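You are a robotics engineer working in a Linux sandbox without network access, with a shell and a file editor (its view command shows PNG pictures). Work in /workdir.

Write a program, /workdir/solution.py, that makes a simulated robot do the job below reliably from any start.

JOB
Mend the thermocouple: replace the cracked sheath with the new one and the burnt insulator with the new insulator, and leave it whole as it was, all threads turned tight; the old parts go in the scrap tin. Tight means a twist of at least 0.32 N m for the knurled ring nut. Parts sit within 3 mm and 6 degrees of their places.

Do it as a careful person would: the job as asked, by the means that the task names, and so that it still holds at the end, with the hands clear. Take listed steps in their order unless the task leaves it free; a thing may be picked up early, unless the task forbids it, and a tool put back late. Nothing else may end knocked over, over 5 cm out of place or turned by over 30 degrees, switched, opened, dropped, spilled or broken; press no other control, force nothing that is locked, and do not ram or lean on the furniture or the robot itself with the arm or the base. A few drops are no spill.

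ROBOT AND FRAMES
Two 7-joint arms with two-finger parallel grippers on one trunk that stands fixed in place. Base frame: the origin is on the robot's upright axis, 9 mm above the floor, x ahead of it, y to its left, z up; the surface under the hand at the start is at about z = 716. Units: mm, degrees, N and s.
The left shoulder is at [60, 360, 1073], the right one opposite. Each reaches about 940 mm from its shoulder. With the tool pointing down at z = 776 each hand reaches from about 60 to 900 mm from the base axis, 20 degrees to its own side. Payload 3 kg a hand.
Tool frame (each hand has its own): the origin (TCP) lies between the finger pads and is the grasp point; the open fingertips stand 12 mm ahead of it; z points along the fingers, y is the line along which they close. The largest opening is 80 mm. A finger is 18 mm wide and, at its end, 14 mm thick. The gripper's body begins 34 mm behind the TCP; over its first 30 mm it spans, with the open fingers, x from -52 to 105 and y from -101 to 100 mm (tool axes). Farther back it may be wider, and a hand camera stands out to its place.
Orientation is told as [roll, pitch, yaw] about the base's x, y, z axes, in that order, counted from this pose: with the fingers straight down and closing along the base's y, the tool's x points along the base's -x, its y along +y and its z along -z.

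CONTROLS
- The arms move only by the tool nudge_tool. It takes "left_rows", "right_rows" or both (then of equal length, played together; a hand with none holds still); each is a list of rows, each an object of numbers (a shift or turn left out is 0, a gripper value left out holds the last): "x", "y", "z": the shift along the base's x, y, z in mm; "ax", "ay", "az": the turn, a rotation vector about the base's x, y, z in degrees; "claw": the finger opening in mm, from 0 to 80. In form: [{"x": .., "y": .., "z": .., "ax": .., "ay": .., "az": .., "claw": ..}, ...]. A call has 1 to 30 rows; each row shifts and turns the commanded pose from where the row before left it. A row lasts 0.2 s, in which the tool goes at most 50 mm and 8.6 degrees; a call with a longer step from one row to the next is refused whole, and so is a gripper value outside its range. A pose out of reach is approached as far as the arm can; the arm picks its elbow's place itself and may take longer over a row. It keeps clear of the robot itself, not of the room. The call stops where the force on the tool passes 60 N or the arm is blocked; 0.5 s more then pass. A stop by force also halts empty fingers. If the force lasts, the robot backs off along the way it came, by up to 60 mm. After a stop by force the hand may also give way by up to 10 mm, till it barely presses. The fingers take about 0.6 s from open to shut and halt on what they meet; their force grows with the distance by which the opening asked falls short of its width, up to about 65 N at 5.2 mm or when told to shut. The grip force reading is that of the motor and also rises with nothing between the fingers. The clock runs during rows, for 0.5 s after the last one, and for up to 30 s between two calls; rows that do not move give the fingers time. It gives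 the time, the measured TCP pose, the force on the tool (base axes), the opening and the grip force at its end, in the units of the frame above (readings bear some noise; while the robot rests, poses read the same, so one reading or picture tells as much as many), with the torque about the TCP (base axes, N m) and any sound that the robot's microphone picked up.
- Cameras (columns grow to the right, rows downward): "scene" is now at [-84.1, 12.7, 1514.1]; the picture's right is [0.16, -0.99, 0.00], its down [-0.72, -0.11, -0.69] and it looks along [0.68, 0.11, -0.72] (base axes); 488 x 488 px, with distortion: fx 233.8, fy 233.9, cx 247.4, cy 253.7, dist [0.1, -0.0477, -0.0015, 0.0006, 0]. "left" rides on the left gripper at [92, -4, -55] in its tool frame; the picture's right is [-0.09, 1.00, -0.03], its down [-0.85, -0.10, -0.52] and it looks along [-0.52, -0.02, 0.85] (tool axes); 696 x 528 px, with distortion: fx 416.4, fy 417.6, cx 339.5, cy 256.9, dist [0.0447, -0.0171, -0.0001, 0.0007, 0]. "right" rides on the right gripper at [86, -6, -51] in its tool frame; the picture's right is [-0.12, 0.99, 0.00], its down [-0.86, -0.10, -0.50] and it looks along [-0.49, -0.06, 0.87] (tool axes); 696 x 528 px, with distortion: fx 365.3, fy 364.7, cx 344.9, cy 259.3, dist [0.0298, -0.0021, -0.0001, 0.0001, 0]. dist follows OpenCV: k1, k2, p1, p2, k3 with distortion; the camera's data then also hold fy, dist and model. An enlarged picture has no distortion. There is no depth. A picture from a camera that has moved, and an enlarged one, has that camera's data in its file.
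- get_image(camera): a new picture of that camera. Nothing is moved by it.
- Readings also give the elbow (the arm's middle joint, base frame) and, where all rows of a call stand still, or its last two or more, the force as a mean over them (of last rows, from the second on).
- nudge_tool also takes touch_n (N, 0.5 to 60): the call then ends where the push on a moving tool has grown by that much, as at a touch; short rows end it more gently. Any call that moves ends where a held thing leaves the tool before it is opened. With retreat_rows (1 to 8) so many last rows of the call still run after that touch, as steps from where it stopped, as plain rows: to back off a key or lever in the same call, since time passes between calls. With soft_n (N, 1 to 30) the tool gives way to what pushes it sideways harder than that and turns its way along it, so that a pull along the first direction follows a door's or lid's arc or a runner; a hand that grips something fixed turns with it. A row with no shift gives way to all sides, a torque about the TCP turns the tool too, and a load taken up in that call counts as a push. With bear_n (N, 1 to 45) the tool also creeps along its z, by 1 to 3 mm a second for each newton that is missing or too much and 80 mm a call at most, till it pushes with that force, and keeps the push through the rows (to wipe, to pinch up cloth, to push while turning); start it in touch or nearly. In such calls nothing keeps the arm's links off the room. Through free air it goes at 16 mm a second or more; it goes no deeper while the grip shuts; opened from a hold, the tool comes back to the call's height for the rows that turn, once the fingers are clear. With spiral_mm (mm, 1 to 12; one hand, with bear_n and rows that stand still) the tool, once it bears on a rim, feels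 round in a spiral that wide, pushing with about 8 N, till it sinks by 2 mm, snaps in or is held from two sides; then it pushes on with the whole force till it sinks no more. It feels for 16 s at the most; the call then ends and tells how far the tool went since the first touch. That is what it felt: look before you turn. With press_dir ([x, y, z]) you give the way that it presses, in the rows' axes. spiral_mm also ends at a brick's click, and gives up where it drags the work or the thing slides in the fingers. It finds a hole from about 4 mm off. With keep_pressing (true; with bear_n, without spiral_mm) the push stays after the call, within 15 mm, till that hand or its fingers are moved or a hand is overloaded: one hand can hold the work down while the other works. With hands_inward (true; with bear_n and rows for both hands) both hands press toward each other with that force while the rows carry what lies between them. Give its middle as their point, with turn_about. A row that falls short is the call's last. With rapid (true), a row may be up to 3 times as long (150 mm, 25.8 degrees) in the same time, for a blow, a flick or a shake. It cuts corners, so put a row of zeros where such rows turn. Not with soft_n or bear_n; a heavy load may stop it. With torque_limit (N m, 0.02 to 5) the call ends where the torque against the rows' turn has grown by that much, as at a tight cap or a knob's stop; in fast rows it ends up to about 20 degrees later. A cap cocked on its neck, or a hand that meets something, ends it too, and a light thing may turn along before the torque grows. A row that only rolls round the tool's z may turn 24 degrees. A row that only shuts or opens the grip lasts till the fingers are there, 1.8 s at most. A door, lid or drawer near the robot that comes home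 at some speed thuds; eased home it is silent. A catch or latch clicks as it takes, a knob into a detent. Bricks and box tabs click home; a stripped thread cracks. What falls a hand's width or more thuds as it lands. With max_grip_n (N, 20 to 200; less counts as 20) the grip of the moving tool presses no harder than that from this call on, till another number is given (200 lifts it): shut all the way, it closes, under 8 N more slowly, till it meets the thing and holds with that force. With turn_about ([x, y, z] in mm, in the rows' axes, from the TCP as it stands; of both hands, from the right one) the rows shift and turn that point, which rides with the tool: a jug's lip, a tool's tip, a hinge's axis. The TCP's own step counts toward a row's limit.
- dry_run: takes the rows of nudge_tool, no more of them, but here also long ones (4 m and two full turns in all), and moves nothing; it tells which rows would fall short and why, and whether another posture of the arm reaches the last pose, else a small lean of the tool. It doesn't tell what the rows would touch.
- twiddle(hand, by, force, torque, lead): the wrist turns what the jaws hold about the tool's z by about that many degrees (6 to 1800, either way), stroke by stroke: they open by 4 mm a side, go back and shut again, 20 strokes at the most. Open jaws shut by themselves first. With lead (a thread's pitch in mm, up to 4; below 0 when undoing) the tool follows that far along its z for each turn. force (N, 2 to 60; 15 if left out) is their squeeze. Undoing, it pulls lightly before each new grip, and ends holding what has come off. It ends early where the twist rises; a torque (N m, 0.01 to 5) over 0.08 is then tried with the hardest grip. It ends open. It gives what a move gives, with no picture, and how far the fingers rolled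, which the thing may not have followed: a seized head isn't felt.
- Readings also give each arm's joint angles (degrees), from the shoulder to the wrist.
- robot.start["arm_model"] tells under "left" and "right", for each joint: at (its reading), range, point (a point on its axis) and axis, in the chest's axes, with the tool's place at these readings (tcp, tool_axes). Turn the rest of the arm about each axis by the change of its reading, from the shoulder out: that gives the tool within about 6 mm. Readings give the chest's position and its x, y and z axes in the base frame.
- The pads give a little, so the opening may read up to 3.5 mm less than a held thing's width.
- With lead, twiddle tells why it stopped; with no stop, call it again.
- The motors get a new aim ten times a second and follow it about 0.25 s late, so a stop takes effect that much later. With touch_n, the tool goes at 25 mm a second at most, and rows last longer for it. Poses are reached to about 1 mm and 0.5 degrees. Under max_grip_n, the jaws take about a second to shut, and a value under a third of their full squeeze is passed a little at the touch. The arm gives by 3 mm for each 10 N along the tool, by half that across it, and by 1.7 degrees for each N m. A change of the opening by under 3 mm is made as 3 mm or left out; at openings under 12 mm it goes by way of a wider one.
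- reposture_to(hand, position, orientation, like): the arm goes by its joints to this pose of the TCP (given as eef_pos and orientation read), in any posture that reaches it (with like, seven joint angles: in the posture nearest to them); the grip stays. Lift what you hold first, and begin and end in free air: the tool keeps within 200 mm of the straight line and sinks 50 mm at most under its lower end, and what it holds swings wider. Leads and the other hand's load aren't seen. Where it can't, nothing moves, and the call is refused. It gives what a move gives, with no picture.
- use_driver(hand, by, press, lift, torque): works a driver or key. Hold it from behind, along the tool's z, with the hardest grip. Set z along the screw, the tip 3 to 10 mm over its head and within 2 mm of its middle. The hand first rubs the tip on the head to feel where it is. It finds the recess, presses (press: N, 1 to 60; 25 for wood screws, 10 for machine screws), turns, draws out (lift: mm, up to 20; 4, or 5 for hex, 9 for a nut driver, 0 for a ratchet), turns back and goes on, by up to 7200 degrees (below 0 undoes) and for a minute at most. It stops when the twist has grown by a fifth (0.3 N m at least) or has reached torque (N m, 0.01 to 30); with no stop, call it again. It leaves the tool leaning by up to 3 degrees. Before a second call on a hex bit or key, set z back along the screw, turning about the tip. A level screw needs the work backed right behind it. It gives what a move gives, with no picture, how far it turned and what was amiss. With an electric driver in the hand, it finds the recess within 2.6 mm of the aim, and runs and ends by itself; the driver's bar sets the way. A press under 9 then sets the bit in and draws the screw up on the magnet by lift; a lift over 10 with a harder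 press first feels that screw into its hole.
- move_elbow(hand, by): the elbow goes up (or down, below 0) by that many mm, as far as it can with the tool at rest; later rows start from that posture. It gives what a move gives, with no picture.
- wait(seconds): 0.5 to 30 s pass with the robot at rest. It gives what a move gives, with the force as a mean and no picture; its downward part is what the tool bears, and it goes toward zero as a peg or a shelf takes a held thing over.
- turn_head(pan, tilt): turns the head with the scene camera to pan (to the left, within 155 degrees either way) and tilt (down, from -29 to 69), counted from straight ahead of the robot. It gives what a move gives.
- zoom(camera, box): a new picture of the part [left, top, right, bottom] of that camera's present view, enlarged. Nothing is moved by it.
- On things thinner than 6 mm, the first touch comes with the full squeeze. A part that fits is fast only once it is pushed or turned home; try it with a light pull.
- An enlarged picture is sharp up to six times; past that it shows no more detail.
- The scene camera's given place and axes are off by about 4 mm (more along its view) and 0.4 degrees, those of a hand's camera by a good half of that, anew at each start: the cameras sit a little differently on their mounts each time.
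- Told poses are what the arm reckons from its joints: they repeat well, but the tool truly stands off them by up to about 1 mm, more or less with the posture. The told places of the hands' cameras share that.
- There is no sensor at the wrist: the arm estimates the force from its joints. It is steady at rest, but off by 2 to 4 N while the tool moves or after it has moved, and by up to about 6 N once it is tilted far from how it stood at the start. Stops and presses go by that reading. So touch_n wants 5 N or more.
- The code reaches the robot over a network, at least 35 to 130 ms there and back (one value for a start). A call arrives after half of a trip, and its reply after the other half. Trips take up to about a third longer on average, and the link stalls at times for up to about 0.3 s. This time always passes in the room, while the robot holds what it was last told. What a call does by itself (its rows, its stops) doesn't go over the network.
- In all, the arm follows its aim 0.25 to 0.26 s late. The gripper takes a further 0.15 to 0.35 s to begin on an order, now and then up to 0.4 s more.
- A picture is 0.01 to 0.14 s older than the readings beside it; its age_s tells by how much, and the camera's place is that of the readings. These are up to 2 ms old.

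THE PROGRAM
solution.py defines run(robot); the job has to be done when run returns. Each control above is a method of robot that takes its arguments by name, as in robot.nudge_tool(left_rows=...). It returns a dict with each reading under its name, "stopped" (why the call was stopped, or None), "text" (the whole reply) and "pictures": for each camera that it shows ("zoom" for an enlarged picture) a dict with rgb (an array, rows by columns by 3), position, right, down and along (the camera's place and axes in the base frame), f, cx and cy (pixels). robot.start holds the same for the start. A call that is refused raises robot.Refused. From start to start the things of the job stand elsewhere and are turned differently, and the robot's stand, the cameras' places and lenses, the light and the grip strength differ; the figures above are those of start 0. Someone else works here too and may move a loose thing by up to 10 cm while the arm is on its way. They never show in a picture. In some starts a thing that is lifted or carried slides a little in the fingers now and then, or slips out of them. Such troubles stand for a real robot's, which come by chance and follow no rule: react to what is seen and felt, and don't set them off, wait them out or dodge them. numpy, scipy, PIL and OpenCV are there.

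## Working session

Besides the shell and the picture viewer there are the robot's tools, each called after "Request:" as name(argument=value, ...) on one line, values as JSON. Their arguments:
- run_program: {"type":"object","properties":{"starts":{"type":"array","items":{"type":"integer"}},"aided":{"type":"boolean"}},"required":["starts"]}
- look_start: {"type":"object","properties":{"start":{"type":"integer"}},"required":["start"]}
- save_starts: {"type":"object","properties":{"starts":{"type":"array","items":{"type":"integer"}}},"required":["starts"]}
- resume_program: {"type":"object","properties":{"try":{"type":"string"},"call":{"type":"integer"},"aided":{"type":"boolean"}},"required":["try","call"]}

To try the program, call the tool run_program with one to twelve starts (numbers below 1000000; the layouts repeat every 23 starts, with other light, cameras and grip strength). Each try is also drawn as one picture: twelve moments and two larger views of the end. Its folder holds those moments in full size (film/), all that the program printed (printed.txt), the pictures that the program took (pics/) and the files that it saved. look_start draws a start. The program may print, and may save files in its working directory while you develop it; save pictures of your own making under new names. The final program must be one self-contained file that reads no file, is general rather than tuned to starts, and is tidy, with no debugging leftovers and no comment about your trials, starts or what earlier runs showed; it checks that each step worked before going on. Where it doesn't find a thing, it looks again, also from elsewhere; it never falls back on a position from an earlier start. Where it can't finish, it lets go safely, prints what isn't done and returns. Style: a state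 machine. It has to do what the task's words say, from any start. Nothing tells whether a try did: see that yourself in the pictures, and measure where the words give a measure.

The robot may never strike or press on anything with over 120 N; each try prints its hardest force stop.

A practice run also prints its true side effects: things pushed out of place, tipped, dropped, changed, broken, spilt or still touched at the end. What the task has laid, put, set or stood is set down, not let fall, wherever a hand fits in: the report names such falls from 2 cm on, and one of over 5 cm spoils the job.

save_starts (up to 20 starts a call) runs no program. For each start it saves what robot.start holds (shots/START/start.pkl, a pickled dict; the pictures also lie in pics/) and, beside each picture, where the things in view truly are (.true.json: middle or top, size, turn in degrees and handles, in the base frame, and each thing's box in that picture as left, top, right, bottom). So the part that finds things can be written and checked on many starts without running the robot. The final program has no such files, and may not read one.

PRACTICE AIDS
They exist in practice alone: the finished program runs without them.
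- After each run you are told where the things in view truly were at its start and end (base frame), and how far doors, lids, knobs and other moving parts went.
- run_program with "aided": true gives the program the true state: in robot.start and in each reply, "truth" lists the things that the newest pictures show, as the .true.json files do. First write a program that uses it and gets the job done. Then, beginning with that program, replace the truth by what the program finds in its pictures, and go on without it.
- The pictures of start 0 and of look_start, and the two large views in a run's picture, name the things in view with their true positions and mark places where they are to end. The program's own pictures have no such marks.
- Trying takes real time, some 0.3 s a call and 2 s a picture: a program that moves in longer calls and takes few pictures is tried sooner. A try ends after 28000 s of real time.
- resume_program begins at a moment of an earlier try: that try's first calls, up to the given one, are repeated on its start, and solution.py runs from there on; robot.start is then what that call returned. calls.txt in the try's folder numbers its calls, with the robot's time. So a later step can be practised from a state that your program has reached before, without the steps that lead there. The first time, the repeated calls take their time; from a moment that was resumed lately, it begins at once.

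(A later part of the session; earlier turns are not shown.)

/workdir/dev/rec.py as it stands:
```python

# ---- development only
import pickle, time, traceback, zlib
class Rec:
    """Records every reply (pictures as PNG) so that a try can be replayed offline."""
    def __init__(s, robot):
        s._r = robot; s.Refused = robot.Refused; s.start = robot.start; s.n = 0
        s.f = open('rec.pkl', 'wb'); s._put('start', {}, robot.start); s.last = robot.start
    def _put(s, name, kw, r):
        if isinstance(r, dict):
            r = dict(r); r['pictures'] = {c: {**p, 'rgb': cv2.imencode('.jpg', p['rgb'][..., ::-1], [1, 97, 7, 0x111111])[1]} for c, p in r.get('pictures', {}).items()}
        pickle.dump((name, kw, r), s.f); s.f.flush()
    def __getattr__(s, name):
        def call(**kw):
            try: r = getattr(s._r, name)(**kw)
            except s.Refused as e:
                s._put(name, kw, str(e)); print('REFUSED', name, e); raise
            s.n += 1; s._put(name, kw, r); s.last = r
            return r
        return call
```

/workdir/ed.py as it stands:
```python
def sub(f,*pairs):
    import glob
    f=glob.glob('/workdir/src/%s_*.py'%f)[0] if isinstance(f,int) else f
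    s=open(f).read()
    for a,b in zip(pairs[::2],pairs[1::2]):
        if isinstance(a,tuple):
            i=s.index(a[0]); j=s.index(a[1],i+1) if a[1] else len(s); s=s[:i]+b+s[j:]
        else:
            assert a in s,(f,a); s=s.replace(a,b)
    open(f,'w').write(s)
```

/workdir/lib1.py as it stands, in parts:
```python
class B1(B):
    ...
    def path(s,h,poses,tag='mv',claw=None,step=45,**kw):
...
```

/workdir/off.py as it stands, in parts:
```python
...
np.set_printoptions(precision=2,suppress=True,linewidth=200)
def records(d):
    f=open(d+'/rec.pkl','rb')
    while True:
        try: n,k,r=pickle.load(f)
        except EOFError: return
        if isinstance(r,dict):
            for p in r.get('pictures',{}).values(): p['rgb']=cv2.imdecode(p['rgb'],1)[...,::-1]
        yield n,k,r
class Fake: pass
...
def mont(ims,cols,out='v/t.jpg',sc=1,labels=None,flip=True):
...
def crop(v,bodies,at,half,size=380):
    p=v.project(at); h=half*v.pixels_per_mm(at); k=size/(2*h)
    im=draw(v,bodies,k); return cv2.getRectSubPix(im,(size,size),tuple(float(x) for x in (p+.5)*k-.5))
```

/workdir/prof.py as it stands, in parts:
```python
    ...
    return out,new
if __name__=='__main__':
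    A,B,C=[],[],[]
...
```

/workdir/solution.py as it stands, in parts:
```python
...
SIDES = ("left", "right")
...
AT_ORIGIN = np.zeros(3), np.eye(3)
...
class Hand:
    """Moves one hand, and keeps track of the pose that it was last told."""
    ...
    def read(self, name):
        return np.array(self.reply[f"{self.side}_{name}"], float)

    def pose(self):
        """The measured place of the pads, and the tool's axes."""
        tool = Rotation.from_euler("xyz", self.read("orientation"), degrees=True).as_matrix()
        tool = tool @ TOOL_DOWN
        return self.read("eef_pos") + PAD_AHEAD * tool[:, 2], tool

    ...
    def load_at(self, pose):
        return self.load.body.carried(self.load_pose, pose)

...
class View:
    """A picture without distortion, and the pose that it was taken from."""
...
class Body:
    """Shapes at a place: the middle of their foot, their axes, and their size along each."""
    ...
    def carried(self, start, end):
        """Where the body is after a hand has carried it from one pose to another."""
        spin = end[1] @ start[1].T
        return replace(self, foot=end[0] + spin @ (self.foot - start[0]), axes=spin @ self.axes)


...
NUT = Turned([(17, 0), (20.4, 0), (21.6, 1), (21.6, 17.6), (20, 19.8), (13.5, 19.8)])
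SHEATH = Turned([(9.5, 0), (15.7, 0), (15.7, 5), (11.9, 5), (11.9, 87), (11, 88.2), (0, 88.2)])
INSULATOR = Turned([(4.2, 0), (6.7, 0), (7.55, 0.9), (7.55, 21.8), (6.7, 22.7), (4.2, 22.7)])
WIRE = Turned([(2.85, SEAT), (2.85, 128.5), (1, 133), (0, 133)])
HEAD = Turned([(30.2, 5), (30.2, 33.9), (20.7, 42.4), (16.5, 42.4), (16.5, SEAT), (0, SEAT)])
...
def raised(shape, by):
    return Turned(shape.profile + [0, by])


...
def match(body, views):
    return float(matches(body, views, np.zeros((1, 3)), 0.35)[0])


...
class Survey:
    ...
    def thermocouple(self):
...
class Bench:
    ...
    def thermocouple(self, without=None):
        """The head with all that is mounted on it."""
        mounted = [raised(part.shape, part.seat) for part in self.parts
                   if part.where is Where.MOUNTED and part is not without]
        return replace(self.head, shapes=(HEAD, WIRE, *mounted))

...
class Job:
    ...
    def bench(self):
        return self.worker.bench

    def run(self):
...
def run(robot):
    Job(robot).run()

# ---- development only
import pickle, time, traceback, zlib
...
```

View /workdir/v/t.jpg

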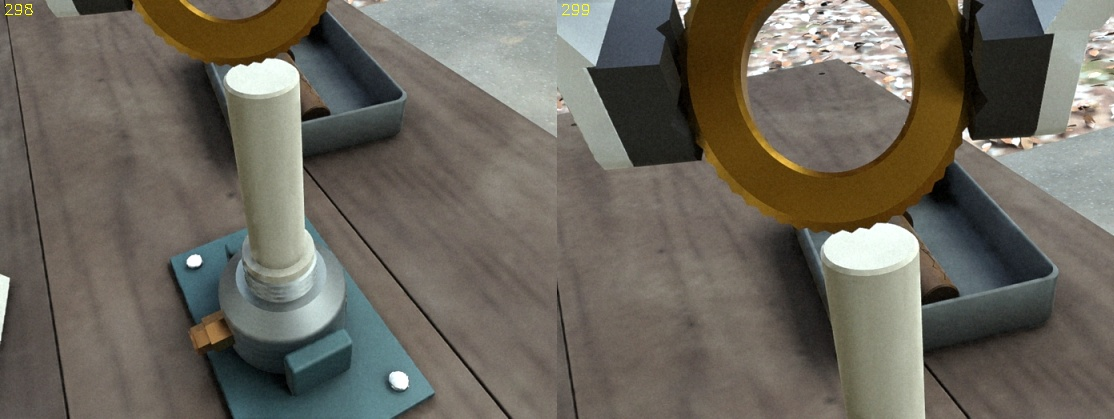

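```bash
cd /workdir && grep -v ' stroke(-\?[0-9]\|comes_off() -> False' runs/016_start3/log.txt | cut -c1-200 | tail -n 48; ./py show.py 016_start3 255 278 insulator
```

```text
  #174 next_leg((5 items), None, None) -> Leg(3.0 left (-15, 6, (0, 0, 0)) S(2.6 [802. 218. 823.] h-180/l-15.0 q[12. 48. -1. 88. -4. 29. 15.]) -> S(0.2 [724. 328. 746.] h150/l-15.0 q[  0.  46.   3. 10
  #177 sight_thermocouple(left, h-180/l-15.0) -> (B([801.3 217.9 730.1] tilt 0.0@0), view)  m['0.71'] 0.3s
  #177 next_leg((5 items), None, None) -> Leg(3.0 left (-15, 6, (0, 0, 0)) S(2.5 [801. 218. 823.] h-180/l-15.0 q[12. 48. -1. 88. -4. 29. 15.]) -> S(0.2 [880. 380. 746.] h165/l-15.0 q[  2.  72.  -7.  5
  #181 take(<sound insulator HELD>) -> None gap 13.9 F[ 0.8 -0.9  2.2] T[0.27, 0.19, 0.34] err[ 0.4 -0.   0.6] q[ 24.  49. -15.  87.  15.  30.   4.] m[] 0.1s
  #184 sight_load(left) -> None in tool: top [-0.9  0.5 -5.2] axis lean -15.0 y -0.0 m['0.70', '0.69'] 0.2s
  #189 set_down(left) -> None goal B([880.  380.  729.8] tilt 0.0@0) dz -0.0 m['0.70', '0.69'] 0.2s
== SCRAP_INSULATOR #189 t=405 cpu=24
  #189 next_leg((B([706.4  34.2 733.8] tilt 0.0@0), B([724.4  50.4 733.8] tilt 0.0@0), B([742.3  66.5 733.8] tilt 0.0@0)), None, None) -> Leg(6.3 left (30, 10, (0, 0, -5)) S(2.6 [799. 217. 801.] h15/l
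  #193 sight_thermocouple(left, h15/l30.0) -> (B([800.6 217.7 729.1] tilt 0.0@0), view)  m['0.74'] 0.3s
  #193 next_leg((B([706.4  34.2 733.8] tilt 0.0@0), B([724.4  50.4 733.8] tilt 0.0@0), B([742.3  66.5 733.8] tilt 0.0@0)), None, None) -> Leg(6.3 left (30, 10, (0, 0, -5)) S(2.6 [798. 217. 801.] h15/l
  #197 take(<burnt insulator HELD>) -> None gap 13.9 F[ 2.  -0.1  0.7] T[0.13, 0.22, 0.28] err[ 0.2 -0.1  0.5] q[  16.   49.   -7.   94.  -38.   13. -117.] m[] 0.1s
  #202 sight_load(left) -> None in tool: top [ 5.6  0.5 -3.2] axis lean 30.4 y 0.2 m['0.69', '0.69'] 0.2s
  #207 set_down(left) -> None goal B([742.   66.2 733.8] tilt 0.0@0) dz 0.8 m['0.69', '0.69'] 0.2s
== RESTACK #207 t=443 cpu=27
  #207 next_leg((B([801.5 217.7 784.4] tilt 0.0@0)), (40 items), None) -> Leg(3.9 left (30, 10, (0, 0, -5)) S(0.2 [657. 315. 746.] h60/l30.0 q[  4.  40.   3. 114. -68.  32. -53.]) -> S(2.5 [799. 217. 
  #210 sight_loose(left, <new insulator LOOSE>, h60/l30.0) -> None B([658.6 317.  730. ] tilt 0.0@0) m['0.75', '0.75'] 0.3s
  #210 next_leg((B([801.5 217.7 784.4] tilt 0.0@0)), (40 items), None) -> Leg(3.8 left (30, 10, (0, 0, -5)) S(0.1 [657. 315. 747.] h60/l30.0 q[  4.  40.   3. 114. -68.  32. -53.]) -> S(2.5 [799. 217. 
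  #215 take(<new insulator HELD>) -> None gap 13.9 F[ 0.9 -0.2  2.1] T[-0.06, 0.12, 0.13] err[-0.   0.3 -0.7] q[ 27.  42. -21. 116. -46.  21. -64.] m[] 0.1s
  #218 sight_thermocouple(left, h15/l30.0) -> (B([800.7 217.8 728.9] tilt 0.0@0), view)  m['0.72'] 0.3s
  #219 sight_load(left) -> None in tool: top [ 5.3  0.4 -3.5] axis lean 30.0 y -0.2 m['0.59', '0.33'] 0.2s
  #224 thread_on(left) -> -4.97 gap 13.9 F[-0.4 -0.5  6. ] T[0.32, 0.09, 0.18] err[ 0.8 -0.1  4.1] q[  14.   49.   -6.   93.  -42.   14. -115.] m['0.72', '0.59', '0.33'] 0.5s
  #229 sight_thermocouple(left, h15/l30.0) -> (B([800.6 217.7 729.3] tilt 0.0@0), view)  m['0.66'] 0.3s
  #229 sight_seat(left, <new insulator MOUNTED>, h15/l30.0) -> -0.50  m['0.60', '0.60', '0.59', '0.59'] 0.4s
  #229 next_leg((B([801.5 217.7 806.7] tilt 0.0@0)), (40 items), None) -> Leg(3.5 left (-15, 6, (0, 0, 0)) S(0.5 [881. 381. 745.] h165/l-15.0 q[  2.  73.  -7.  54.  16.  40. -25.]) -> S(2.8 [802. 218.
  #231 sight_loose(left, <sound insulator LOOSE>, h165/l-15.0) -> None B([880.2 380.  730.4] tilt 0.1@-110) m['0.75', '0.75'] 0.3s
  #231 next_leg((B([801.5 217.7 806.7] tilt 0.0@0)), (40 items), None) -> Leg(3.0 left (-15, 6, (0, 0, 0)) S(0.2 [880. 380. 747.] h165/l-15.0 q[  2.  72.  -7.  55.  16.  40. -25.]) -> S(2.6 [802. 218.
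  #236 take(<sound insulator HELD>) -> None gap 13.9 F[ 1.5 -0.4 -0.4] T[0.07, 0.19, 0.17] err[-0.  -0.1 -0.7] q[ -2.  72.   0.  54.   7.  40. -22.] m[] 0.1s
  #239 sight_thermocouple(left, h-180/l-15.0) -> (B([801.3 217.8 730. ] tilt 0.0@0), view)  m['0.67'] 0.3s
  #240 sight_load(left) -> None in tool: top [-1.8  0.2 -5.2] axis lean -15.0 y -0.2 m['0.64', '0.64'] 0.1s
  #245 thread_on(left) -> -1.04 gap 13.9 F[ 0.8 -0.1  1.2] T[0.05, 0.25, 0.22] err[0.5 0.2 0. ] q[18. 48. -8. 88.  5. 29.  9.] m['0.67', '0.64', '0.64'] 0.5s
  #250 sight_thermocouple(left, h-180/l-15.0) -> (B([801.5 217.6 729.5] tilt 0.0@0), view)  m['0.56'] 0.3s
  #250 sight_seat(left, <sound insulator MOUNTED>, h-180/l-15.0) -> 0.50  m['0.51', '0.49', '0.48', '0.63'] 0.4s
  #250 next_leg((B([801.5 217.7 829. ] tilt 0.0@0)), (40 items), None) -> Leg(1.9 left (0, 6, (0, 0, 0)) S(0.1 [674. 218. 746.] h165/l-0.0 q[  9.  43.   4. 106.  -5.  30.   1.]) -> S(1.9 [802. 218. 84
  #252 sight_loose(left, <sound insulator LOOSE>, h165/l-0.0) -> None B([674.4 217.8 730.4] tilt 0.4@79) m['0.78', '0.78'] 0.3s
  #252 next_leg((B([801.5 217.7 829. ] tilt 0.0@0)), (40 items), None) -> Leg(2.0 left (0, 6, (0, 0, 0)) S(0.1 [674. 218. 747.] h165/l-0.0 q[  9.  43.   4. 106.  -5.  31.   1.]) -> S(1.9 [802. 218. 84
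  #257 take(<sound insulator HELD>) -> None gap 13.9 F[ 0.9 -0.8  1.4] T[0.27, -0.07, 0.14] err[-0.3  0.2  0.5] q[ 16.  43.  -3. 106.   4.  30.  -4.] m[] 0.1s
  #260 sight_thermocouple(left, h-180/l0.0) -> (B([801.6 217.5 730.5] tilt 0.0@0), view)  m['0.64'] 0.3s
  #261 sight_load(left) -> None in tool: top [ 2.5  0.  -7.4] axis lean -2.0 y 0.4 m['0.35', '0.35'] 0.2s
  #264 thread_on(left) -> 34.01 gap 13.9 F[ 0.1 -0.1  0.3] T[0.17, 0.08, 0.13] err[ 0.7 -0.5  0. ] q[15. 50. -6. 72.  4. 56.  9.] m['0.64', '0.35', '0.35'] 0.5s
  #267 sight_thermocouple(left, h-180/l0.0) -> (B([802.  217.6 729.7] tilt 0.0@0), view)  m['0.66'] 0.3s
  #268 sight_load(left) -> None in tool: top [ 0.2  1.3 -3.9] axis lean -7.9 y 0.3 m['0.31', '0.41'] 0.2s
  #271 thread_on(left) -> 30.24 gap 13.9 F[1.4 0.7 0.9] T[0.16, 0.26, 0.27] err[-0.2  0.9 -0. ] q[16. 46. -6. 81.  4. 46. 10.] m['0.66', '0.31', '0.41'] 0.5s
  #274 sight_thermocouple(left, h-180/l0.0) -> (B([801.6 217.8 730.4] tilt 0.0@0), view)  m['0.66'] 0.3s
  #275 sight_load(left) -> None in tool: top [ 1.2  1.1 -4.8] axis lean -8.7 y 0.4 m['0.41', '0.40'] 0.1s
  #278 thread_on(left) -> 30.68 gap 13.9 F[2.1 0.2 0.7] T[0.17, 0.25, 0.15] err[-0.2 -0.6 -0. ] q[15. 46. -6. 81.  3. 45. 10.] m['0.66', '0.41', '0.40'] 0.5s
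Setback while threading on the new insulator and those above it: the sound insulator does not go down to its seat
== RECOVER #279 t=551 cpu=36
END GIVE_UP {'RESTACK': 1} cpu 36
255 zoom {'camera': 'left', 'box': [220, 260, 453, 437]}
        insulator [675.0, 218.0, 740.0] [15.0, 15.0, 22.0]
256 nudge_tool l 7 rows sum [  0.    0.  -31.1   0.    0.    0. ] claw [] {'touch_n': 8}
     t524 [674.1, 218.2, 750.7] [-0.1, 0.0, -14.8] F[0.9, -0.8, 1.4] T[0.28, -0.05, 0.13] gap 28.7 
257 nudge_tool l 1 rows sum [0 0 0 0 0 0] claw [0.0] {}
     t525 [674.1, 218.2, 750.6] [-0.1, 0.0, -14.8] F[0.9, -0.8, 1.4] T[0.27, -0.07, 0.14] gap 13.9 
258 nudge_tool l 2 rows sum [ 0.  0. 10.  0.  0.  0.] claw [] {'touch_n': 45}
     t526 [674.2, 218.1, 760.3] [-0.1, 0.0, -14.8] F[0.0, -0.5, -0.5] T[0.14, -0.05, -0.01] gap 13.9 
259 nudge_tool l 13 rows sum [125.6   4.7 169.8   0.1   0.1  15. ] claw [] {}
     t530 [799.8, 223.0, 931.1] [0.0, 0.2, 0.4] F[0.1, 0.1, -0.2] T[0.09, -0.11, -0.01] gap 13.9 
260 zoom {'camera': 'left', 'box': [111, 86, 534, 407]}
        insulator [801.0, 218.0, 794.0] [15.0, 15.0, 22.0]
        insulator [802.0, 218.0, 817.0] [15.0, 15.0, 22.0]
        insulator [800.0, 223.0, 920.0] [15.0, 15.0, 22.0]
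261 zoom {'camera': 'left', 'box': [170, 269, 511, 528]}
        insulator [802.0, 218.0, 817.0] [15.0, 15.0, 22.0]
        insulator [800.0, 223.0, 920.0] [15.0, 15.0, 22.0]
262 nudge_tool l 6 rows sum [  1.5  -5.  -23.9   0.    0.    0. ] claw [] {}
     t532 [800.6, 218.4, 906.4] [0.0, 0.2, 0.4] F[0.8, 0.7, 0.3] T[0.02, 0.06, 0.07] gap 13.9 
263 nudge_tool l 3 rows sum [  3.6  -0.7 -21.6   0.   -2.2   0. ] claw [] {}
     t533 [804.8, 217.1, 884.8] [0.0, -2.2, 0.4] F[0.0, -0.3, 0.8] T[0.21, -0.11, 0.13] gap 13.9 
264 nudge_tool l 5 rows sum [  0.    0.  -22.3   0.    0.    0. ] claw [] {'touch_n': 10}
     t534 [805.8, 216.5, 881.1] [0.0, -2.2, 0.4] F[0.1, -0.1, 0.3] T[0.17, 0.08, 0.13] gap 13.9 stopped in row 4 (left hand): the force on the tool changed by as much
265 nudge_tool l 1 rows sum [0.  0.  3.6 0.  0.  0. ] claw [] {'touch_n': 45}
     t535 [805.1, 217.2, 884.4] [0.0, -2.2, 0.4] F[-0.3, 0.0, 0.1] T[0.07, -0.06, 0.01] gap 13.9 
266 nudge_tool l 7 rows sum [-5.1  5.7 45.2  0.   2.2  0. ] claw [] {}
     t537 [799.9, 222.3, 929.8] [0.0, -0.1, 0.4] F[0.9, -0.9, -0.8] T[0.17, 0.14, -0.07] gap 13.9 
267 zoom {'camera': 'left', 'box': [111, 85, 537, 409]}
        insulator [801.0, 218.0, 794.0] [15.0, 15.0, 22.0]
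        insulator [802.0, 218.0, 817.0] [15.0, 15.0, 22.0]
        insulator [800.0, 223.0, 919.0] [15.0, 15.0, 22.0]
268 zoom {'camera': 'left', 'box': [165, 260, 518, 528]}
        insulator [802.0, 218.0, 817.0] [15.0, 15.0, 22.0]
        insulator [800.0, 223.0, 919.0] [15.0, 15.0, 22.0]
269 nudge_tool l 6 rows sum [  1.6  -4.6 -23.8   0.    0.1  -0.4] claw [] {}
     t539 [801.5, 218.4, 905.9] [0.1, 0.2, -0.1] F[0.9, -1.3, 0.5] T[0.22, 0.05, 0.07] gap 13.9 
270 nudge_tool l 4 rows sum [  0.7  -2.  -17.8   0.   -8.1   0. ] claw [] {}
     t541 [802.0, 216.7, 887.5] [0.1, -7.8, -0.1] F[1.2, 0.7, 0.5] T[-0.01, 0.17, 0.15] gap 13.9 
271 nudge_tool l 5 rows sum [  0.    0.  -22.2   0.    0.    0. ] claw [] {'touch_n': 10}
     t542 [802.0, 216.6, 881.2] [0.1, -7.8, -0.1] F[1.4, 0.7, 0.9] T[0.16, 0.26, 0.27] gap 13.9 stopped in row 5 (left hand): the force on the tool changed by as much
272 nudge_tool l 2 rows sum [0.  0.  6.9 0.  0.  0. ] claw [] {'touch_n': 45}
     t543 [802.0, 216.7, 888.3] [0.1, -7.8, -0.1] F[1.6, 0.3, 0.6] T[0.01, 0.27, -0.1] gap 13.9 
273 nudge_tool l 7 rows sum [-2.2  7.  41.8  0.   8.1  0. ] claw [] {}
     t545 [800.0, 223.7, 929.9] [0.0, 0.0, -0.2] F[1.6, 0.2, 0.2] T[0.1, 0.24, -0.03] gap 13.9 
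274 zoom {'camera': 'left', 'box': [108, 85, 534, 409]}
        insulator [801.0, 218.0, 794.0] [15.0, 15.0, 22.0]
        insulator [802.0, 218.0, 817.0] [15.0, 15.0, 22.0]
        insulator [800.0, 224.0, 919.0] [15.0, 15.0, 22.0]
275 zoom {'camera': 'left', 'box': [175, 269, 516, 528]}
        insulator [802.0, 218.0, 817.0] [15.0, 15.0, 22.0]
        insulator [800.0, 224.0, 919.0] [15.0, 15.0, 22.0]
276 nudge_tool l 6 rows sum [  1.5  -6.  -23.9   0.    0.    0.2] claw [] {}
     t548 [800.8, 217.0, 905.6] [0.0, 0.0, -0.2] F[2.5, -0.5, 0.7] T[0.14, 0.25, 0.01] gap 13.9 
277 nudge_tool l 4 rows sum [  2.1  -0.1 -18.1   0.   -8.7   0. ] claw [] {}
     t549 [803.1, 216.9, 887.3] [-0.1, -8.4, -0.1] F[1.4, -0.5, 0.5] T[0.16, 0.09, 0.2] gap 13.9 
278 nudge_tool l 5 rows sum [  0.    0.  -22.3   0.    0.    0. ] claw [] {'touch_n': 10}
     t550 [803.4, 217.0, 881.3] [-0.2, -8.4, -0.1] F[2.1, 0.2, 0.7] T[0.17, 0.25, 0.15] gap 13.9 stopped in row 4 (left hand): the force on the tool changed by as much
```

View /workdir/v/t.jpg

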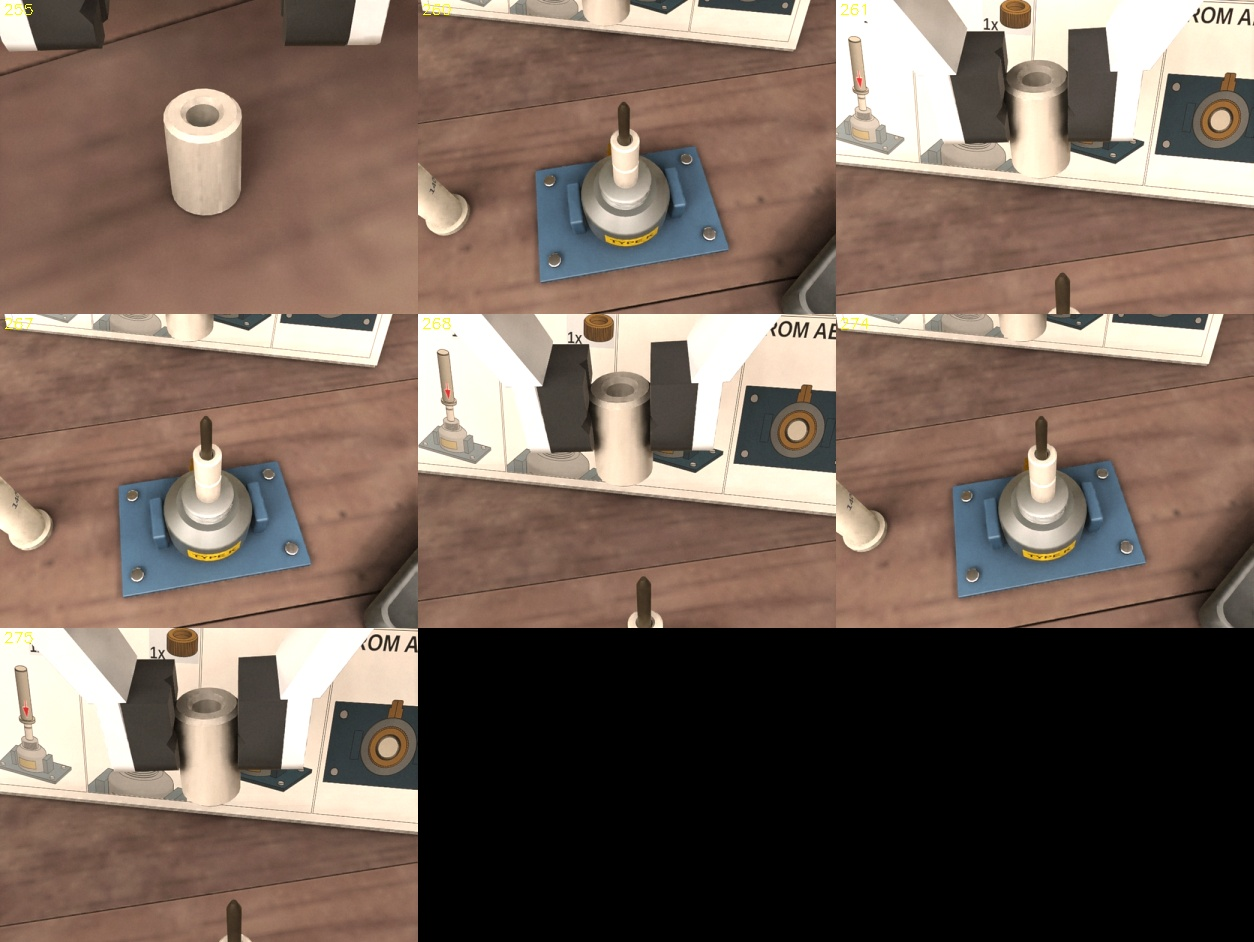

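```bash
cd /workdir && ls runs/016_start3 runs/016_start3/pics | head -40; ls runs/016_start3/pics | wc -l; du -sh runs/016_start3; head -5 runs/016_start3/calls.txt; grep -v ' stroke(-\?[0-9]\|comes_off() -> False\|next_leg' runs/016_start1/log.txt | cut -c1-200
```

```text
runs/016_start3:
calls.txt
film
film.png
log.txt
pics
printed.txt
rec.pkl
solution.py

runs/016_start3/pics:
000_left.json
000_left.png
000_right.json
000_right.png
000_scene.json
000_scene.png
003_right.json
003_right.png
005_right.json
005_right.png
008_right.json
008_right.png
011_left.json
011_left.png
014_left.json
014_left.png
016_left.json
016_left.png
023_zoom.json
023_zoom.png
026_zoom.json
026_zoom.png
033_zoom.json
033_zoom.png
036_zoom.json
036_zoom.png
037_left.json
037_left.png
041_zoom.json
96
32M	runs/016_start3
1 1.8 s nudge_tool
2 2.9 s nudge_tool
3 3.0 s get_image
4 4.8 s nudge_tool
5 4.9 s get_image
== SURVEY #0 t=0 cpu=0
== FIND_PARTS #32 t=-1 cpu=8
  #32 find(<new sheath LOOSE>, <<run_path>.Survey object at 0x7f40bd2128b0>, 0.20) -> None B([747.7 250.6 745.7] tilt 0.0@0) m['0.25', '0.26', '0.27', '0.28'] 4.4s
  #32 find(<new insulator LOOSE>, <<run_path>.Survey object at 0x7f40bd2128b0>, 0.20) -> None B([676.  254.5 732.5] tilt 0.0@0) m['0.21', '0.15', '0.10', '0.11'] 1.6s
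== CLEAR_WAY #32 t=-1 cpu=14
== UNDO_NUT #32 t=-1 cpu=14
  #32 stroke(B([785.6 -12.7 777. ] tilt 0.0@0)) -> Leg(3.8 right (50, 6, (0.0, 0.0, 0.0)) S(0.0 [786. -13. 791.] h45/l50.0 q[ 29.  60.  -1.  74. 103.  14.  67.]) -> S(0.0 [786. -13. 791.] h95/l50.0 q[
  #36 take(<ring nut HELD>) -> None gap 42.4 F[-1.6 -1.3  2.4] T[-0.07, 0.23, 0.22] err[-0.3  0.1 -0.2] q[ 0. 68. 41. 80. 49. -9. 86.] m[] 0.1s
  #207 comes_off() -> True [785.2 -13.1 783.4] gap 42.9 F[-0.1 -1.7 -0.2] T[0.03, 0.07, 0.03] err[-0.4  0.1 -0.1] q[ 7. 69. 18. 58. 41. 54. 73.] m[] 0.0s
  #210 sight_load(right) -> None in tool: top [ 3.6 -0.  -4.6] axis lean 55.1 y -0.0 m['0.53', '0.56'] 0.2s
  #215 set_down(right) -> None goal B([684.  168.  730.2] tilt 0.0@0) dz 2.5 m['0.53', '0.56'] 0.2s
== SCRAP_SHEATH #215 t=406 cpu=16
  #218 sight_thermocouple(right, h60/l82.0) -> (B([784.3 -14.3 732.4] tilt 0.0@0), view)  m['0.62'] 0.3s
  #222 take(<cracked sheath HELD>) -> None gap 22.7 F[-1.6 -0.1  1.8] T[-0.1, 0.13, -0.04] err[ 0.7  0.3 -0.1] q[-11.  62.  43.  84. 135.  28.  -3.] m[] 0.1s
  #228 sight_load(right) -> None in tool: top [14.3 -0.3 -3.4] axis lean 82.4 y 0.1 m['0.80', '0.79'] 0.2s
  #233 set_down(right) -> None goal B([ 790.2 -204.6  750.3] tilt 92.5@-75) dz 1.6 m['0.80', '0.79'] 0.2s
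== READ_STACK #233 t=446 cpu=19
  #236 sight_thermocouple(right, h-154/l-15.0) -> (B([784.1 -13.5 731.5] tilt 0.0@0), view)  m['0.62'] 0.3s
== UNSTACK #236 t=-1 cpu=19
== SCRAP_INSULATOR #236 t=-1 cpu=19
  #238 sight_thermocouple(right, h-150/l-15.0) -> (B([784.2 -13.8 731.9] tilt 0.0@0), view)  m['0.60'] 0.3s
  #242 take(<burnt insulator HELD>) -> None gap 14.3 F[-0.1 -0.5  0.5] T[0.09, 0.03, 0.18] err[-0.4  0.2 -0.4] q[ 34.  54. -12.  74.  16.  39. -13.] m[] 0.1s
  #247 sight_load(right) -> None in tool: top [-6.  -0.  -7.7] axis lean -15.4 y -0.0 m['0.74', '0.64'] 0.2s
  #252 set_down(right) -> None goal B([ 779.3 -265.3  734.2] tilt 0.0@0) dz -0.1 m['0.74', '0.64'] 0.2s
== RESTACK #252 t=482 cpu=24
  #255 sight_loose(left, <new insulator LOOSE>, h-135/l-15.0) -> None B([677.6 254.8 731.4] tilt 0.0@0) m['0.77', '0.77'] 0.4s
  #260 take(<new insulator HELD>) -> None gap 14.0 F[ 0.6 -0.4 -0.4] T[-0.01, -0.27, -0.01] err[ 0.1  0.5 -0.5] q[ -2.  43.  12. 110. -49.  26.  95.] m[] 0.1s
  #263 sight_thermocouple(left, h-165/l-15.0) -> (B([784.7 -12.9 731.1] tilt 0.0@0), view)  m['0.64'] 0.3s
  #264 sight_load(left) -> None in tool: top [ 0.2 -0.  -6.8] axis lean -13.5 y -0.3 m['0.67', '0.62'] 0.2s
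  #269 thread_on(left) -> 1.81 gap 13.5 F[-4.2  0.2  0.8] T[0.06, 0.08, 0.18] err[-0.7 -0.7  0. ] q[ 16.  64.  25.  55. -38.  57.  59.] m['0.64', '0.67', '0.62'] 0.5s
  #274 sight_thermocouple(left, h-165/l-15.0) -> (B([785.4 -12.9 730.3] tilt 0.0@0), view)  m['0.50'] 0.3s
  #274 sight_seat(left, <new insulator MOUNTED>, h-165/l-15.0) -> 0.50  m['0.44', '0.43', '0.42', '0.58'] 0.4s
== FIT_SHEATH #274 t=-1 cpu=28
  #276 sight_loose(left, <new sheath LOOSE>, h-135/l-15.0) -> None B([748.6 250.5 745.1] tilt 0.0@0) m['0.72', '0.72'] 0.3s
  #281 take(<new sheath HELD>) -> None gap 23.5 F[ 0.7 -0.7  1.8] T[0.2, 0.09, 0.0] err[-0.3  0.2  0.2] q[ -3.  43.  15.  97. -37.  38.  82.] m[] 0.1s
  #284 sight_thermocouple(left, h-165/l-15.0) -> (B([784.6 -12.9 731. ] tilt 0.0@0), view)  m['0.63'] 0.3s
  #285 sight_load(left) -> None in tool: top [ -4.6  -0.1 -12.7] axis lean -15.6 y 0.0 m['0.69', '0.64'] 0.1s
  #290 thread_on(left) -> 1.27 gap 23.5 F[ 1.4 -1.7  2.6] T[0.09, 0.05, 0.3] err[ 0.7 -0.1 -0. ] q[ 16.  61.  22.  59. -37.  55.  60.] m['0.63', '0.69', '0.64'] 0.5s
  #295 sight_thermocouple(left, h-165/l-15.0) -> (B([785.1 -12.6 731. ] tilt 0.0@0), view)  m['0.31'] 0.3s
  #295 sight_seat(left, <new sheath MOUNTED>, h-165/l-15.0) -> 0.00  m['0.35', '0.34', '0.36', '0.65'] 0.5s
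== FIT_NUT #295 t=-1 cpu=30
  #295 stroke(B([785.6 -12.7 777. ] tilt 0.0@0)) -> Leg(3.3 right (50, 6, (0.0, 0.0, 0.0)) S(0.0 [786. -13. 791.] h45/l50.0 q[ 29.  60.  -1.  74. 103.  14.  67.]) -> S(0.0 [786. -13. 791.] h95/l50.0 q
  #300 sight_loose(right, <ring nut LOOSE>, h15/l50.2) -> None B([685.2 169.9 732.1] tilt 0.2@-176) m['0.63', '0.63'] 0.4s
  #305 take(<ring nut HELD>) -> None gap 42.9 F[-0.6 -0.7  0.9] T[-0.02, 0.01, 0.18] err[ 0.8  0.2 -0.2] q[  34.   69.    8.   66. -100.   22.  -70.] m[] 0.1s
  #309 sight_thermocouple(right, h95/l50.0) -> (B([783.7 -11.6 732.6] tilt 0.0@0), view)  m['0.60'] 0.3s
  #310 sight_load(right) -> None in tool: top [ 4.3 -0.1 -6.4] axis lean 50.0 y 0.2 m['0.83', '0.83'] 0.2s
  #313 thread_on(right) -> 86.71 gap 42.9 F[ 0.7 -1.6  2.1] T[-0.02, -0.03, 0.03] err[ 0.7  0.2 -0. ] q[-4. 65. 36. 65. 22. 50. 82.] m['0.60', '0.83', '0.83'] 0.6s
Setback while putting the ring nut back: the nut does not go down to its thread
== RECOVER #313 t=605 cpu=32
END GIVE_UP {'FIT_NUT': 1} cpu 32
```

```bash
cd /workdir && cat > replay.py <<'E'
"""replay.py run : re-runs a recorded try offline with its own solution.py; keeps what each sight_* call got -> run/sights.pkl"""
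import sys,os,pickle,cv2,glob,numpy as np
def replay(d):
    src=open(d+'/solution.py').read().split('# ---- development only')[0]
    g={'__name__':'__main__'}; exec(compile(src,d+'/solution.py','exec'),g)
    f=open(d+'/rec.pkl','rb')
    class R:
        class Refused(Exception): pass
        n=-1
        def nxt(s,name):
            n,k,r=pickle.load(f); assert n==name,(n,name,s.n)
            if not isinstance(r,dict): raise s.Refused(r)
            s.n+=1
            for c,p in r.get('pictures',{}).items(): p['rgb']=cv2.imread('%s/pics/%03d_%s.png'%(d,s.n,c))[...,::-1]
            return r
        def __getattr__(s,name): return lambda **k:s.nxt(name)
    r=R(); r.start=r.nxt('start'); out=[]
    exec(open('dev/keep.py').read(),g); g['_keep'](r,open(d+'/sights.pkl','wb'))
    try: g['Job'](r).run()
    except EOFError: pass
    print(d,r.n)
for d in sys.argv[1:]: replay('runs/'+d)
E
cat > dev/keep.py <<'E'

def _keep(robot, f):
    import pickle
    def pack(b): return b and ([(s.profile, s.at) for s in b.shapes], b.foot, b.axes, b.size)
    for name in [n for n in vars(Worker) if n.startswith('sight_')]:
        def w(self, hand, *a, _f=getattr(Worker, name), _n=name, **k):
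            load = lambda: pack(hand.load and hand.load_at(AT_ORIGIN))
            e = dict(name=_n, side=hand.side, slip=hand.camera.slip, before=load(), first=robot.n, head=pack(self.bench.thermocouple()))
            part = next((p for p in a if isinstance(p, Part)), None); e['part0'] = part and pack(part.body); r = None
            try:
                r = _f(self, hand, *a, **k); return r
            finally:
                e.update(call=robot.n, after=load(), part1=part and pack(part.body), result=r if isinstance(r, (float, np.ndarray)) else None); pickle.dump(e, f); f.flush()
        setattr(Worker, name, w)
E
cat >> off.py <<'E'
def unpack(p):
    if not p: return None
    sh=[]
    for prof,at in p[0]:
        known=[s for s in (NUT,SHEATH,INSULATOR,HEAD,WIRE) if abs(s.radius-prof[:,0].max())<1 and abs(np.ptp(s.profile[:,1])-np.ptp(prof[:,1]))<2][0]
        up=prof[:,1].min()-known.profile[:,1].min()
        sh.append(known if abs(up)<2 else raised(known,up))
    return Body(tuple(sh),*p[1:])
def sights(pat,name=None):
    """entries of sights.pkl with .view (last view of the call), bodies unpacked"""
    for d in sorted(glob.glob('/workdir/runs/'+pat)):
        if not os.path.exists(d+'/sights.pkl'): continue
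        f=open(d+'/sights.pkl','rb'); E=[]
        while True:
            try: e=pickle.load(f)
            except EOFError: break
            if name in(None,e['name']): E.append(e)
        H=None;c=-1;T={}
        for n,k,r in records(d,False):
            if not isinstance(r,dict): continue
            c+=1
            if H is None:
                for cam,p in r['pictures'].items(): p['rgb']=cv2.imdecode(p['rgb'],1)
                R=Fake(); R.start=r; H={s:Hand(R,s) for s in SIDES}
            for s in SIDES:
                if s+'_eef_pos' in r: H[s].reply=r
            if n=='zoom':
                for e in E:
                    if e['call']==c:
                        p=dict(r['pictures']['zoom']); p['rgb']=cv2.imread('%s/pics/%03d_zoom.png'%(d,c))[...,::-1]
                        h=H[e['side']]; h.camera.slip=e['slip']; o=Fake(); o.__dict__.update(e); o.view=View(p,h.camera); o.truth=r.get('truth') or []; o.run=d.split('/')[-1].replace('_start','/')
                        for q in('before','after','head','part0','part1'): setattr(o,q,unpack(e[q]))
                        for q in('before','after'):
                            if getattr(o,q): setattr(o,q,getattr(o,q).carried(AT_ORIGIN,h.pose()))
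                        yield o
def true_at(o,p,within=30):
    t=[np.array(t['centre']) for t in o.truth if 'centre' in t]
    t=min(t,key=lambda x:np.linalg.norm(x-p),default=p+1e3)
    return t if np.linalg.norm(t-p)<within else p*np.nan
E
python - <<'E'
s=open('/workdir/off.py').read()
s=s.replace("def records(d):","def records(d,decode=True):").replace("        if isinstance(r,dict):\n            for p in","        if isinstance(r,dict) and decode:\n            for p in")
open('/workdir/off.py','w').write(s)
E
(./py replay.py 016_start0 016_start3 & ./py replay.py 016_start1; wait)
cat > t1.py <<'E'
from off import *
ims=[];lab=[]
for o in sights('016*','sight_load'):
    v=o.view; t=true_at(o,o.before.middle)
    print(o.run,o.call,'r%.0f'%o.before.radius,'prior err',v.tool.T@(o.before.middle-t),'fit err',v.tool.T@(o.after.middle-t),'%.2f %.2f'%(match(o.before,[v]),match(o.after,[v])))
    if o.before.radius>20: ims.append(crop(v,[o.after],o.before.middle,30,440)); lab.append((o.run,o.call))
mont(ims,3,labels=lab)
E
./py t1.py
```

```text
[ WARN:0@0.466] global loadsave.cpp:275 findDecoder imread_('runs/016_start0/pics/005_right.png'): can't open/read file: check file path/integrity
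Traceback (most recent call last):
  File "/workdir/replay.py", line 22, in <module>
    for d in sys.argv[1:]: replay('runs/'+d)
                           ~~~~~~^^^^^^^^^^^
  File "/workdir/replay.py", line 19, in replay
    try: g['Job'](r).run()
         ~~~~~~~~~~~~~~~^^
  File "runs/016_start0/solution.py", line 1748, in run
    self.state = getattr(self, self.state.name.lower())()
                 ~~~~~~~~~~~~~~~~~~~~~~~~~~~~~~~~~~~~~~^^
  File "runs/016_start0/solution.py", line 1760, in survey
    views = worker.sweep(ahead=570 + 60 * ((tries + 1) % 3 - 1))
  File "runs/016_start0/solution.py", line 1433, in sweep
    views.append(hand.camera.look())
                 ~~~~~~~~~~~~~~~~^^
  File "runs/016_start0/solution.py", line 309, in look
    return View(self.hand.robot.get_image(camera=side)["pictures"][side], self)
                ~~~~~~~~~~~~~~~~~~~~~~~~~^^^^^^^^^^^^^
  File "/workdir/replay.py", line 16, in <lambda>
    def __getattr__(s,name): return lambda **k:s.nxt(name)
                                               ~~~~~^^^^^^
  File "/workdir/replay.py", line 14, in nxt
    for c,p in r.get('pictures',{}).items(): p['rgb']=cv2.imread('%s/pics/%03d_%s.png'%(d,s.n,c))[...,::-1]
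                                                      ~~~~~~~~~~~~~~~~~~~~~~~~~~~~~~~~~~~~~~~~~~~^^^^^^^^^^
TypeError: 'NoneType' object is not subscriptable
[ WARN:0@0.473] global loadsave.cpp:275 findDecoder imread_('runs/016_start1/pics/005_right.png'): can't open/read file: check file path/integrity
Traceback (most recent call last):
  File "/workdir/replay.py", line 22, in <module>
    for d in sys.argv[1:]: replay('runs/'+d)
                           ~~~~~~^^^^^^^^^^^
  File "/workdir/replay.py", line 19, in replay
    try: g['Job'](r).run()
         ~~~~~~~~~~~~~~~^^
  File "runs/016_start1/solution.py", line 1748, in run
    self.state = getattr(self, self.state.name.lower())()
                 ~~~~~~~~~~~~~~~~~~~~~~~~~~~~~~~~~~~~~~^^
  File "runs/016_start1/solution.py", line 1760, in survey
    views = worker.sweep(ahead=570 + 60 * ((tries + 1) % 3 - 1))
  File "runs/016_start1/solution.py", line 1433, in sweep
    views.append(hand.camera.look())
                 ~~~~~~~~~~~~~~~~^^
  File "runs/016_start1/solution.py", line 309, in look
    return View(self.hand.robot.get_image(camera=side)["pictures"][side], self)
                ~~~~~~~~~~~~~~~~~~~~~~~~~^^^^^^^^^^^^^
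  File "/workdir/replay.py", line 16, in <lambda>
    def __getattr__(s,name): return lambda **k:s.nxt(name)
                                               ~~~~~^^^^^^
  File "/workdir/replay.py", line 14, in nxt
    for c,p in r.get('pictures',{}).items(): p['rgb']=cv2.imread('%s/pics/%03d_%s.png'%(d,s.n,c))[...,::-1]
                                                      ~~~~~~~~~~~~~~~~~~~~~~~~~~~~~~~~~~~~~~~~~~~^^^^^^^^^^
TypeError: 'NoneType' object is not subscriptable
Traceback (most recent call last):
  File "/workdir/t1.py", line 7, in <module>
    mont(ims,3,labels=lab)
    ~~~~^^^^^^^^^^^^^^^^^^
  File "/workdir/off.py", line 41, in mont
    H=max(i.shape[0] for i in o);W=max(i.shape[1] for i in o);rows=(len(o)+cols-1)//cols
ValueError: max() iterable argument is empty
```

View /workdir/v/t.jpg

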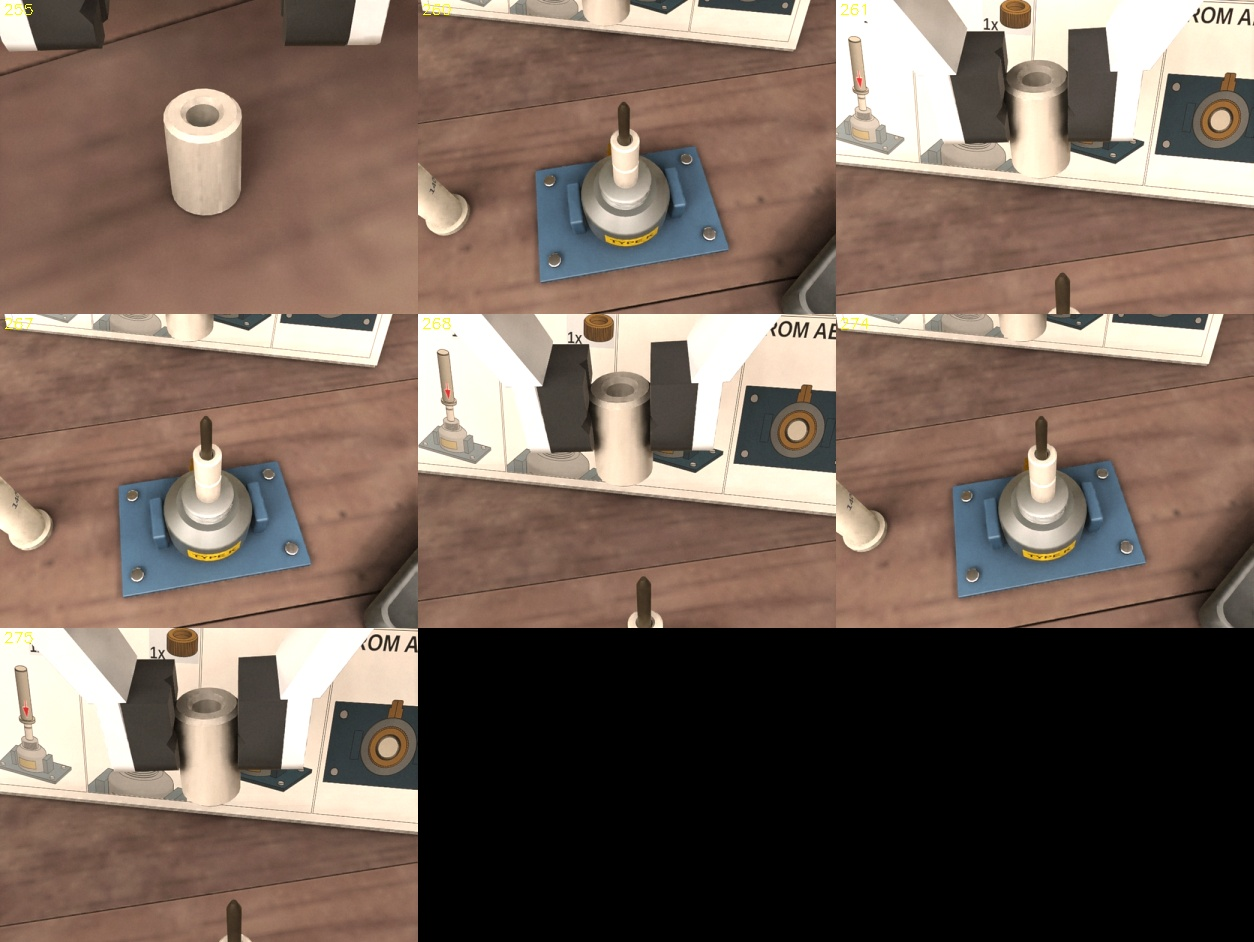

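```bash
cd /workdir && ls runs/016_start0/pics/*.png | xargs -n1 basename | tr '\n' ' '; echo; grep -n 'zoom\|get_image' runs/016_start0/calls.txt | cut -d: -f1 | tr '\n' ' '
```

```text
000_left.png 000_right.png 000_scene.png 003_right.png 006_right.png 008_right.png 012_left.png 014_left.png 016_left.png 023_zoom.png 026_zoom.png 032_zoom.png 035_zoom.png 036_left.png 040_zoom.png 041_left.png 044_zoom.png 045_left.png 240_zoom.png 248_zoom.png 256_zoom.png 258_zoom.png 267_zoom.png 271_zoom.png 279_zoom.png 281_zoom.png 290_zoom.png 293_zoom.png 298_zoom.png 299_zoom.png 310_zoom.png 312_zoom.png 315_zoom.png 320_zoom.png 321_zoom.png 332_zoom.png 334_zoom.png 337_zoom.png 342_zoom.png 343_zoom.png 
3 5 7 10 12 14 19 21 25 27 28 31 32 34 35 202 210 217 219 227 231 238 240 248 251 256 257 267 269 272 277 278 288 290 293 298 299 
```

```bash
cd /workdir && python - <<'E'
import pickle,glob,numpy as np
from ed import sub
for i in range(4):
    d='runs/016_start%d'%i; P=[p for p in sorted(glob.glob(d+'/pics/*.png')) if '/000_' not in p]
    f=open(d+'/rec.pkl','rb'); L=[]
    while True:
        try: n,k,r=pickle.load(f)
        except EOFError: break
        for c,p in r.get('pictures',{}).items(): p['rgb']=np.fromfile(d+'/pics/000_%s.png'%c if n=='start' else P.pop(0),np.uint8)
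        L.append((n,k,r))
    assert not P
    f=open(d+'/rec.pkl','wb'); [pickle.dump(x,f) for x in L]; f.close()
sub('dev/rec.py',"cv2.imencode('.jpg', p['rgb'][..., ::-1], [1, 97, 7, 0x111111])","cv2.imencode('.png', p['rgb'][..., ::-1])")
sub('replay.py',"cv2.imread('%s/pics/%03d_%s.png'%(d,s.n,c))","cv2.imdecode(p['rgb'],1)")
sub('off.py',"cv2.imread('%s/pics/%03d_zoom.png'%(d,c))","cv2.imdecode(p['rgb'],1)")
E
(./py replay.py 016_start0 016_start3 & ./py replay.py 016_start1; wait); ./py t1.py
```

```text
Setback while putting the ring nut back: the nut does not go down to its thread
runs/016_start1 314
Setback while putting the ring nut back: the nut does not go down to its thread
runs/016_start0 304
Setback while threading on the new insulator and those above it: the sound insulator does not go down to its seat
runs/016_start3 280
016/0 202 r22 prior err [ 0.65 -0.1  -2.03] fit err [-0.37 -0.73 -3.11] 0.37 0.69
016/0 219 r16 prior err [-0.57 -1.12 -2.11] fit err [-0.07 -1.75 -2.09] 0.24 0.31
016/0 240 r8 prior err [ 0.74 -0.34 -0.74] fit err [ 1.61 -1.14 -1.85] 0.40 0.67
016/0 257 r8 prior err [ 1.94 -0.32 -1.9 ] fit err [ 2.07 -1.27 -2.48] 0.24 0.47
016/0 278 r16 prior err [ 1.27 -1.46 -2.54] fit err [ 0.41 -2.06 -2.24] 0.39 0.58
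016/0 299 r22 prior err [-0.89 -0.58 -1.11] fit err [-5.31 -0.77  1.46] 0.40 0.69
016/1 210 r22 prior err [-0.61  0.51 -0.69] fit err [-2.44  0.18 -1.73] 0.34 0.56
016/1 228 r16 prior err [-0.13  0.19 -1.6 ] fit err [ 1.18  0.11 -2.79] 0.77 0.80
016/1 247 r8 prior err [ 0.93 -1.21  0.37] fit err [ 1.18 -0.82 -2.22] 0.19 0.74
016/1 264 r8 prior err [-0.23 -0.57 -1.52] fit err [ 0.92 -0.24 -1.89] 0.49 0.67
016/1 285 r16 prior err [ 0.93 -0.23 -0.67] fit err [ 0.25  0.08 -1.16] 0.49 0.69
016/1 310 r22 prior err [ 0.98 -0.3  -0.93] fit err [ 1.14 -0.44 -2.71] 0.36 0.83
016/3 135 r21 prior err [ 1.87  0.01 -0.83] fit err [ 0.31  0.59 -0.8 ] 0.37 0.81
016/3 152 r15 prior err [ 0.71 -0.84 -0.99] fit err [-1.09 -0.    0.21] 0.24 0.39
016/3 169 r7 prior err [-0.55 -0.32 -0.5 ] fit err [-0.21  0.28 -0.76] 0.50 0.53
016/3 184 r7 prior err [-0.04  0.06 -1.27] fit err [ 0.09  0.6  -1.1 ] 0.61 0.70
016/3 202 r7 prior err [-1.2   0.08 -1.24] fit err [-0.19  0.75 -1.18] 0.30 0.69
016/3 219 r7 prior err [-0.05  0.44 -1.97] fit err [ 0.15  0.67 -1.08] 0.13 0.59
016/3 240 r7 prior err [ 0.22  0.58 -2.63] fit err [ 0.16  0.71 -1.38] 0.24 0.64
016/3 261 r7 prior err [-0.16 -0.17 -2.02] fit err [ 3.14 -0.03 -3.84] 0.25 0.35
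016/3 268 r7 prior err [ 2.99 -0.73 -3.55] fit err [ 1.77  0.57 -0.17] 0.33 0.41
016/3 275 r7 prior err [ 1.68  0.97 -0.27] fit err [ 2.84  0.68 -1.2 ] 0.31 0.41
```

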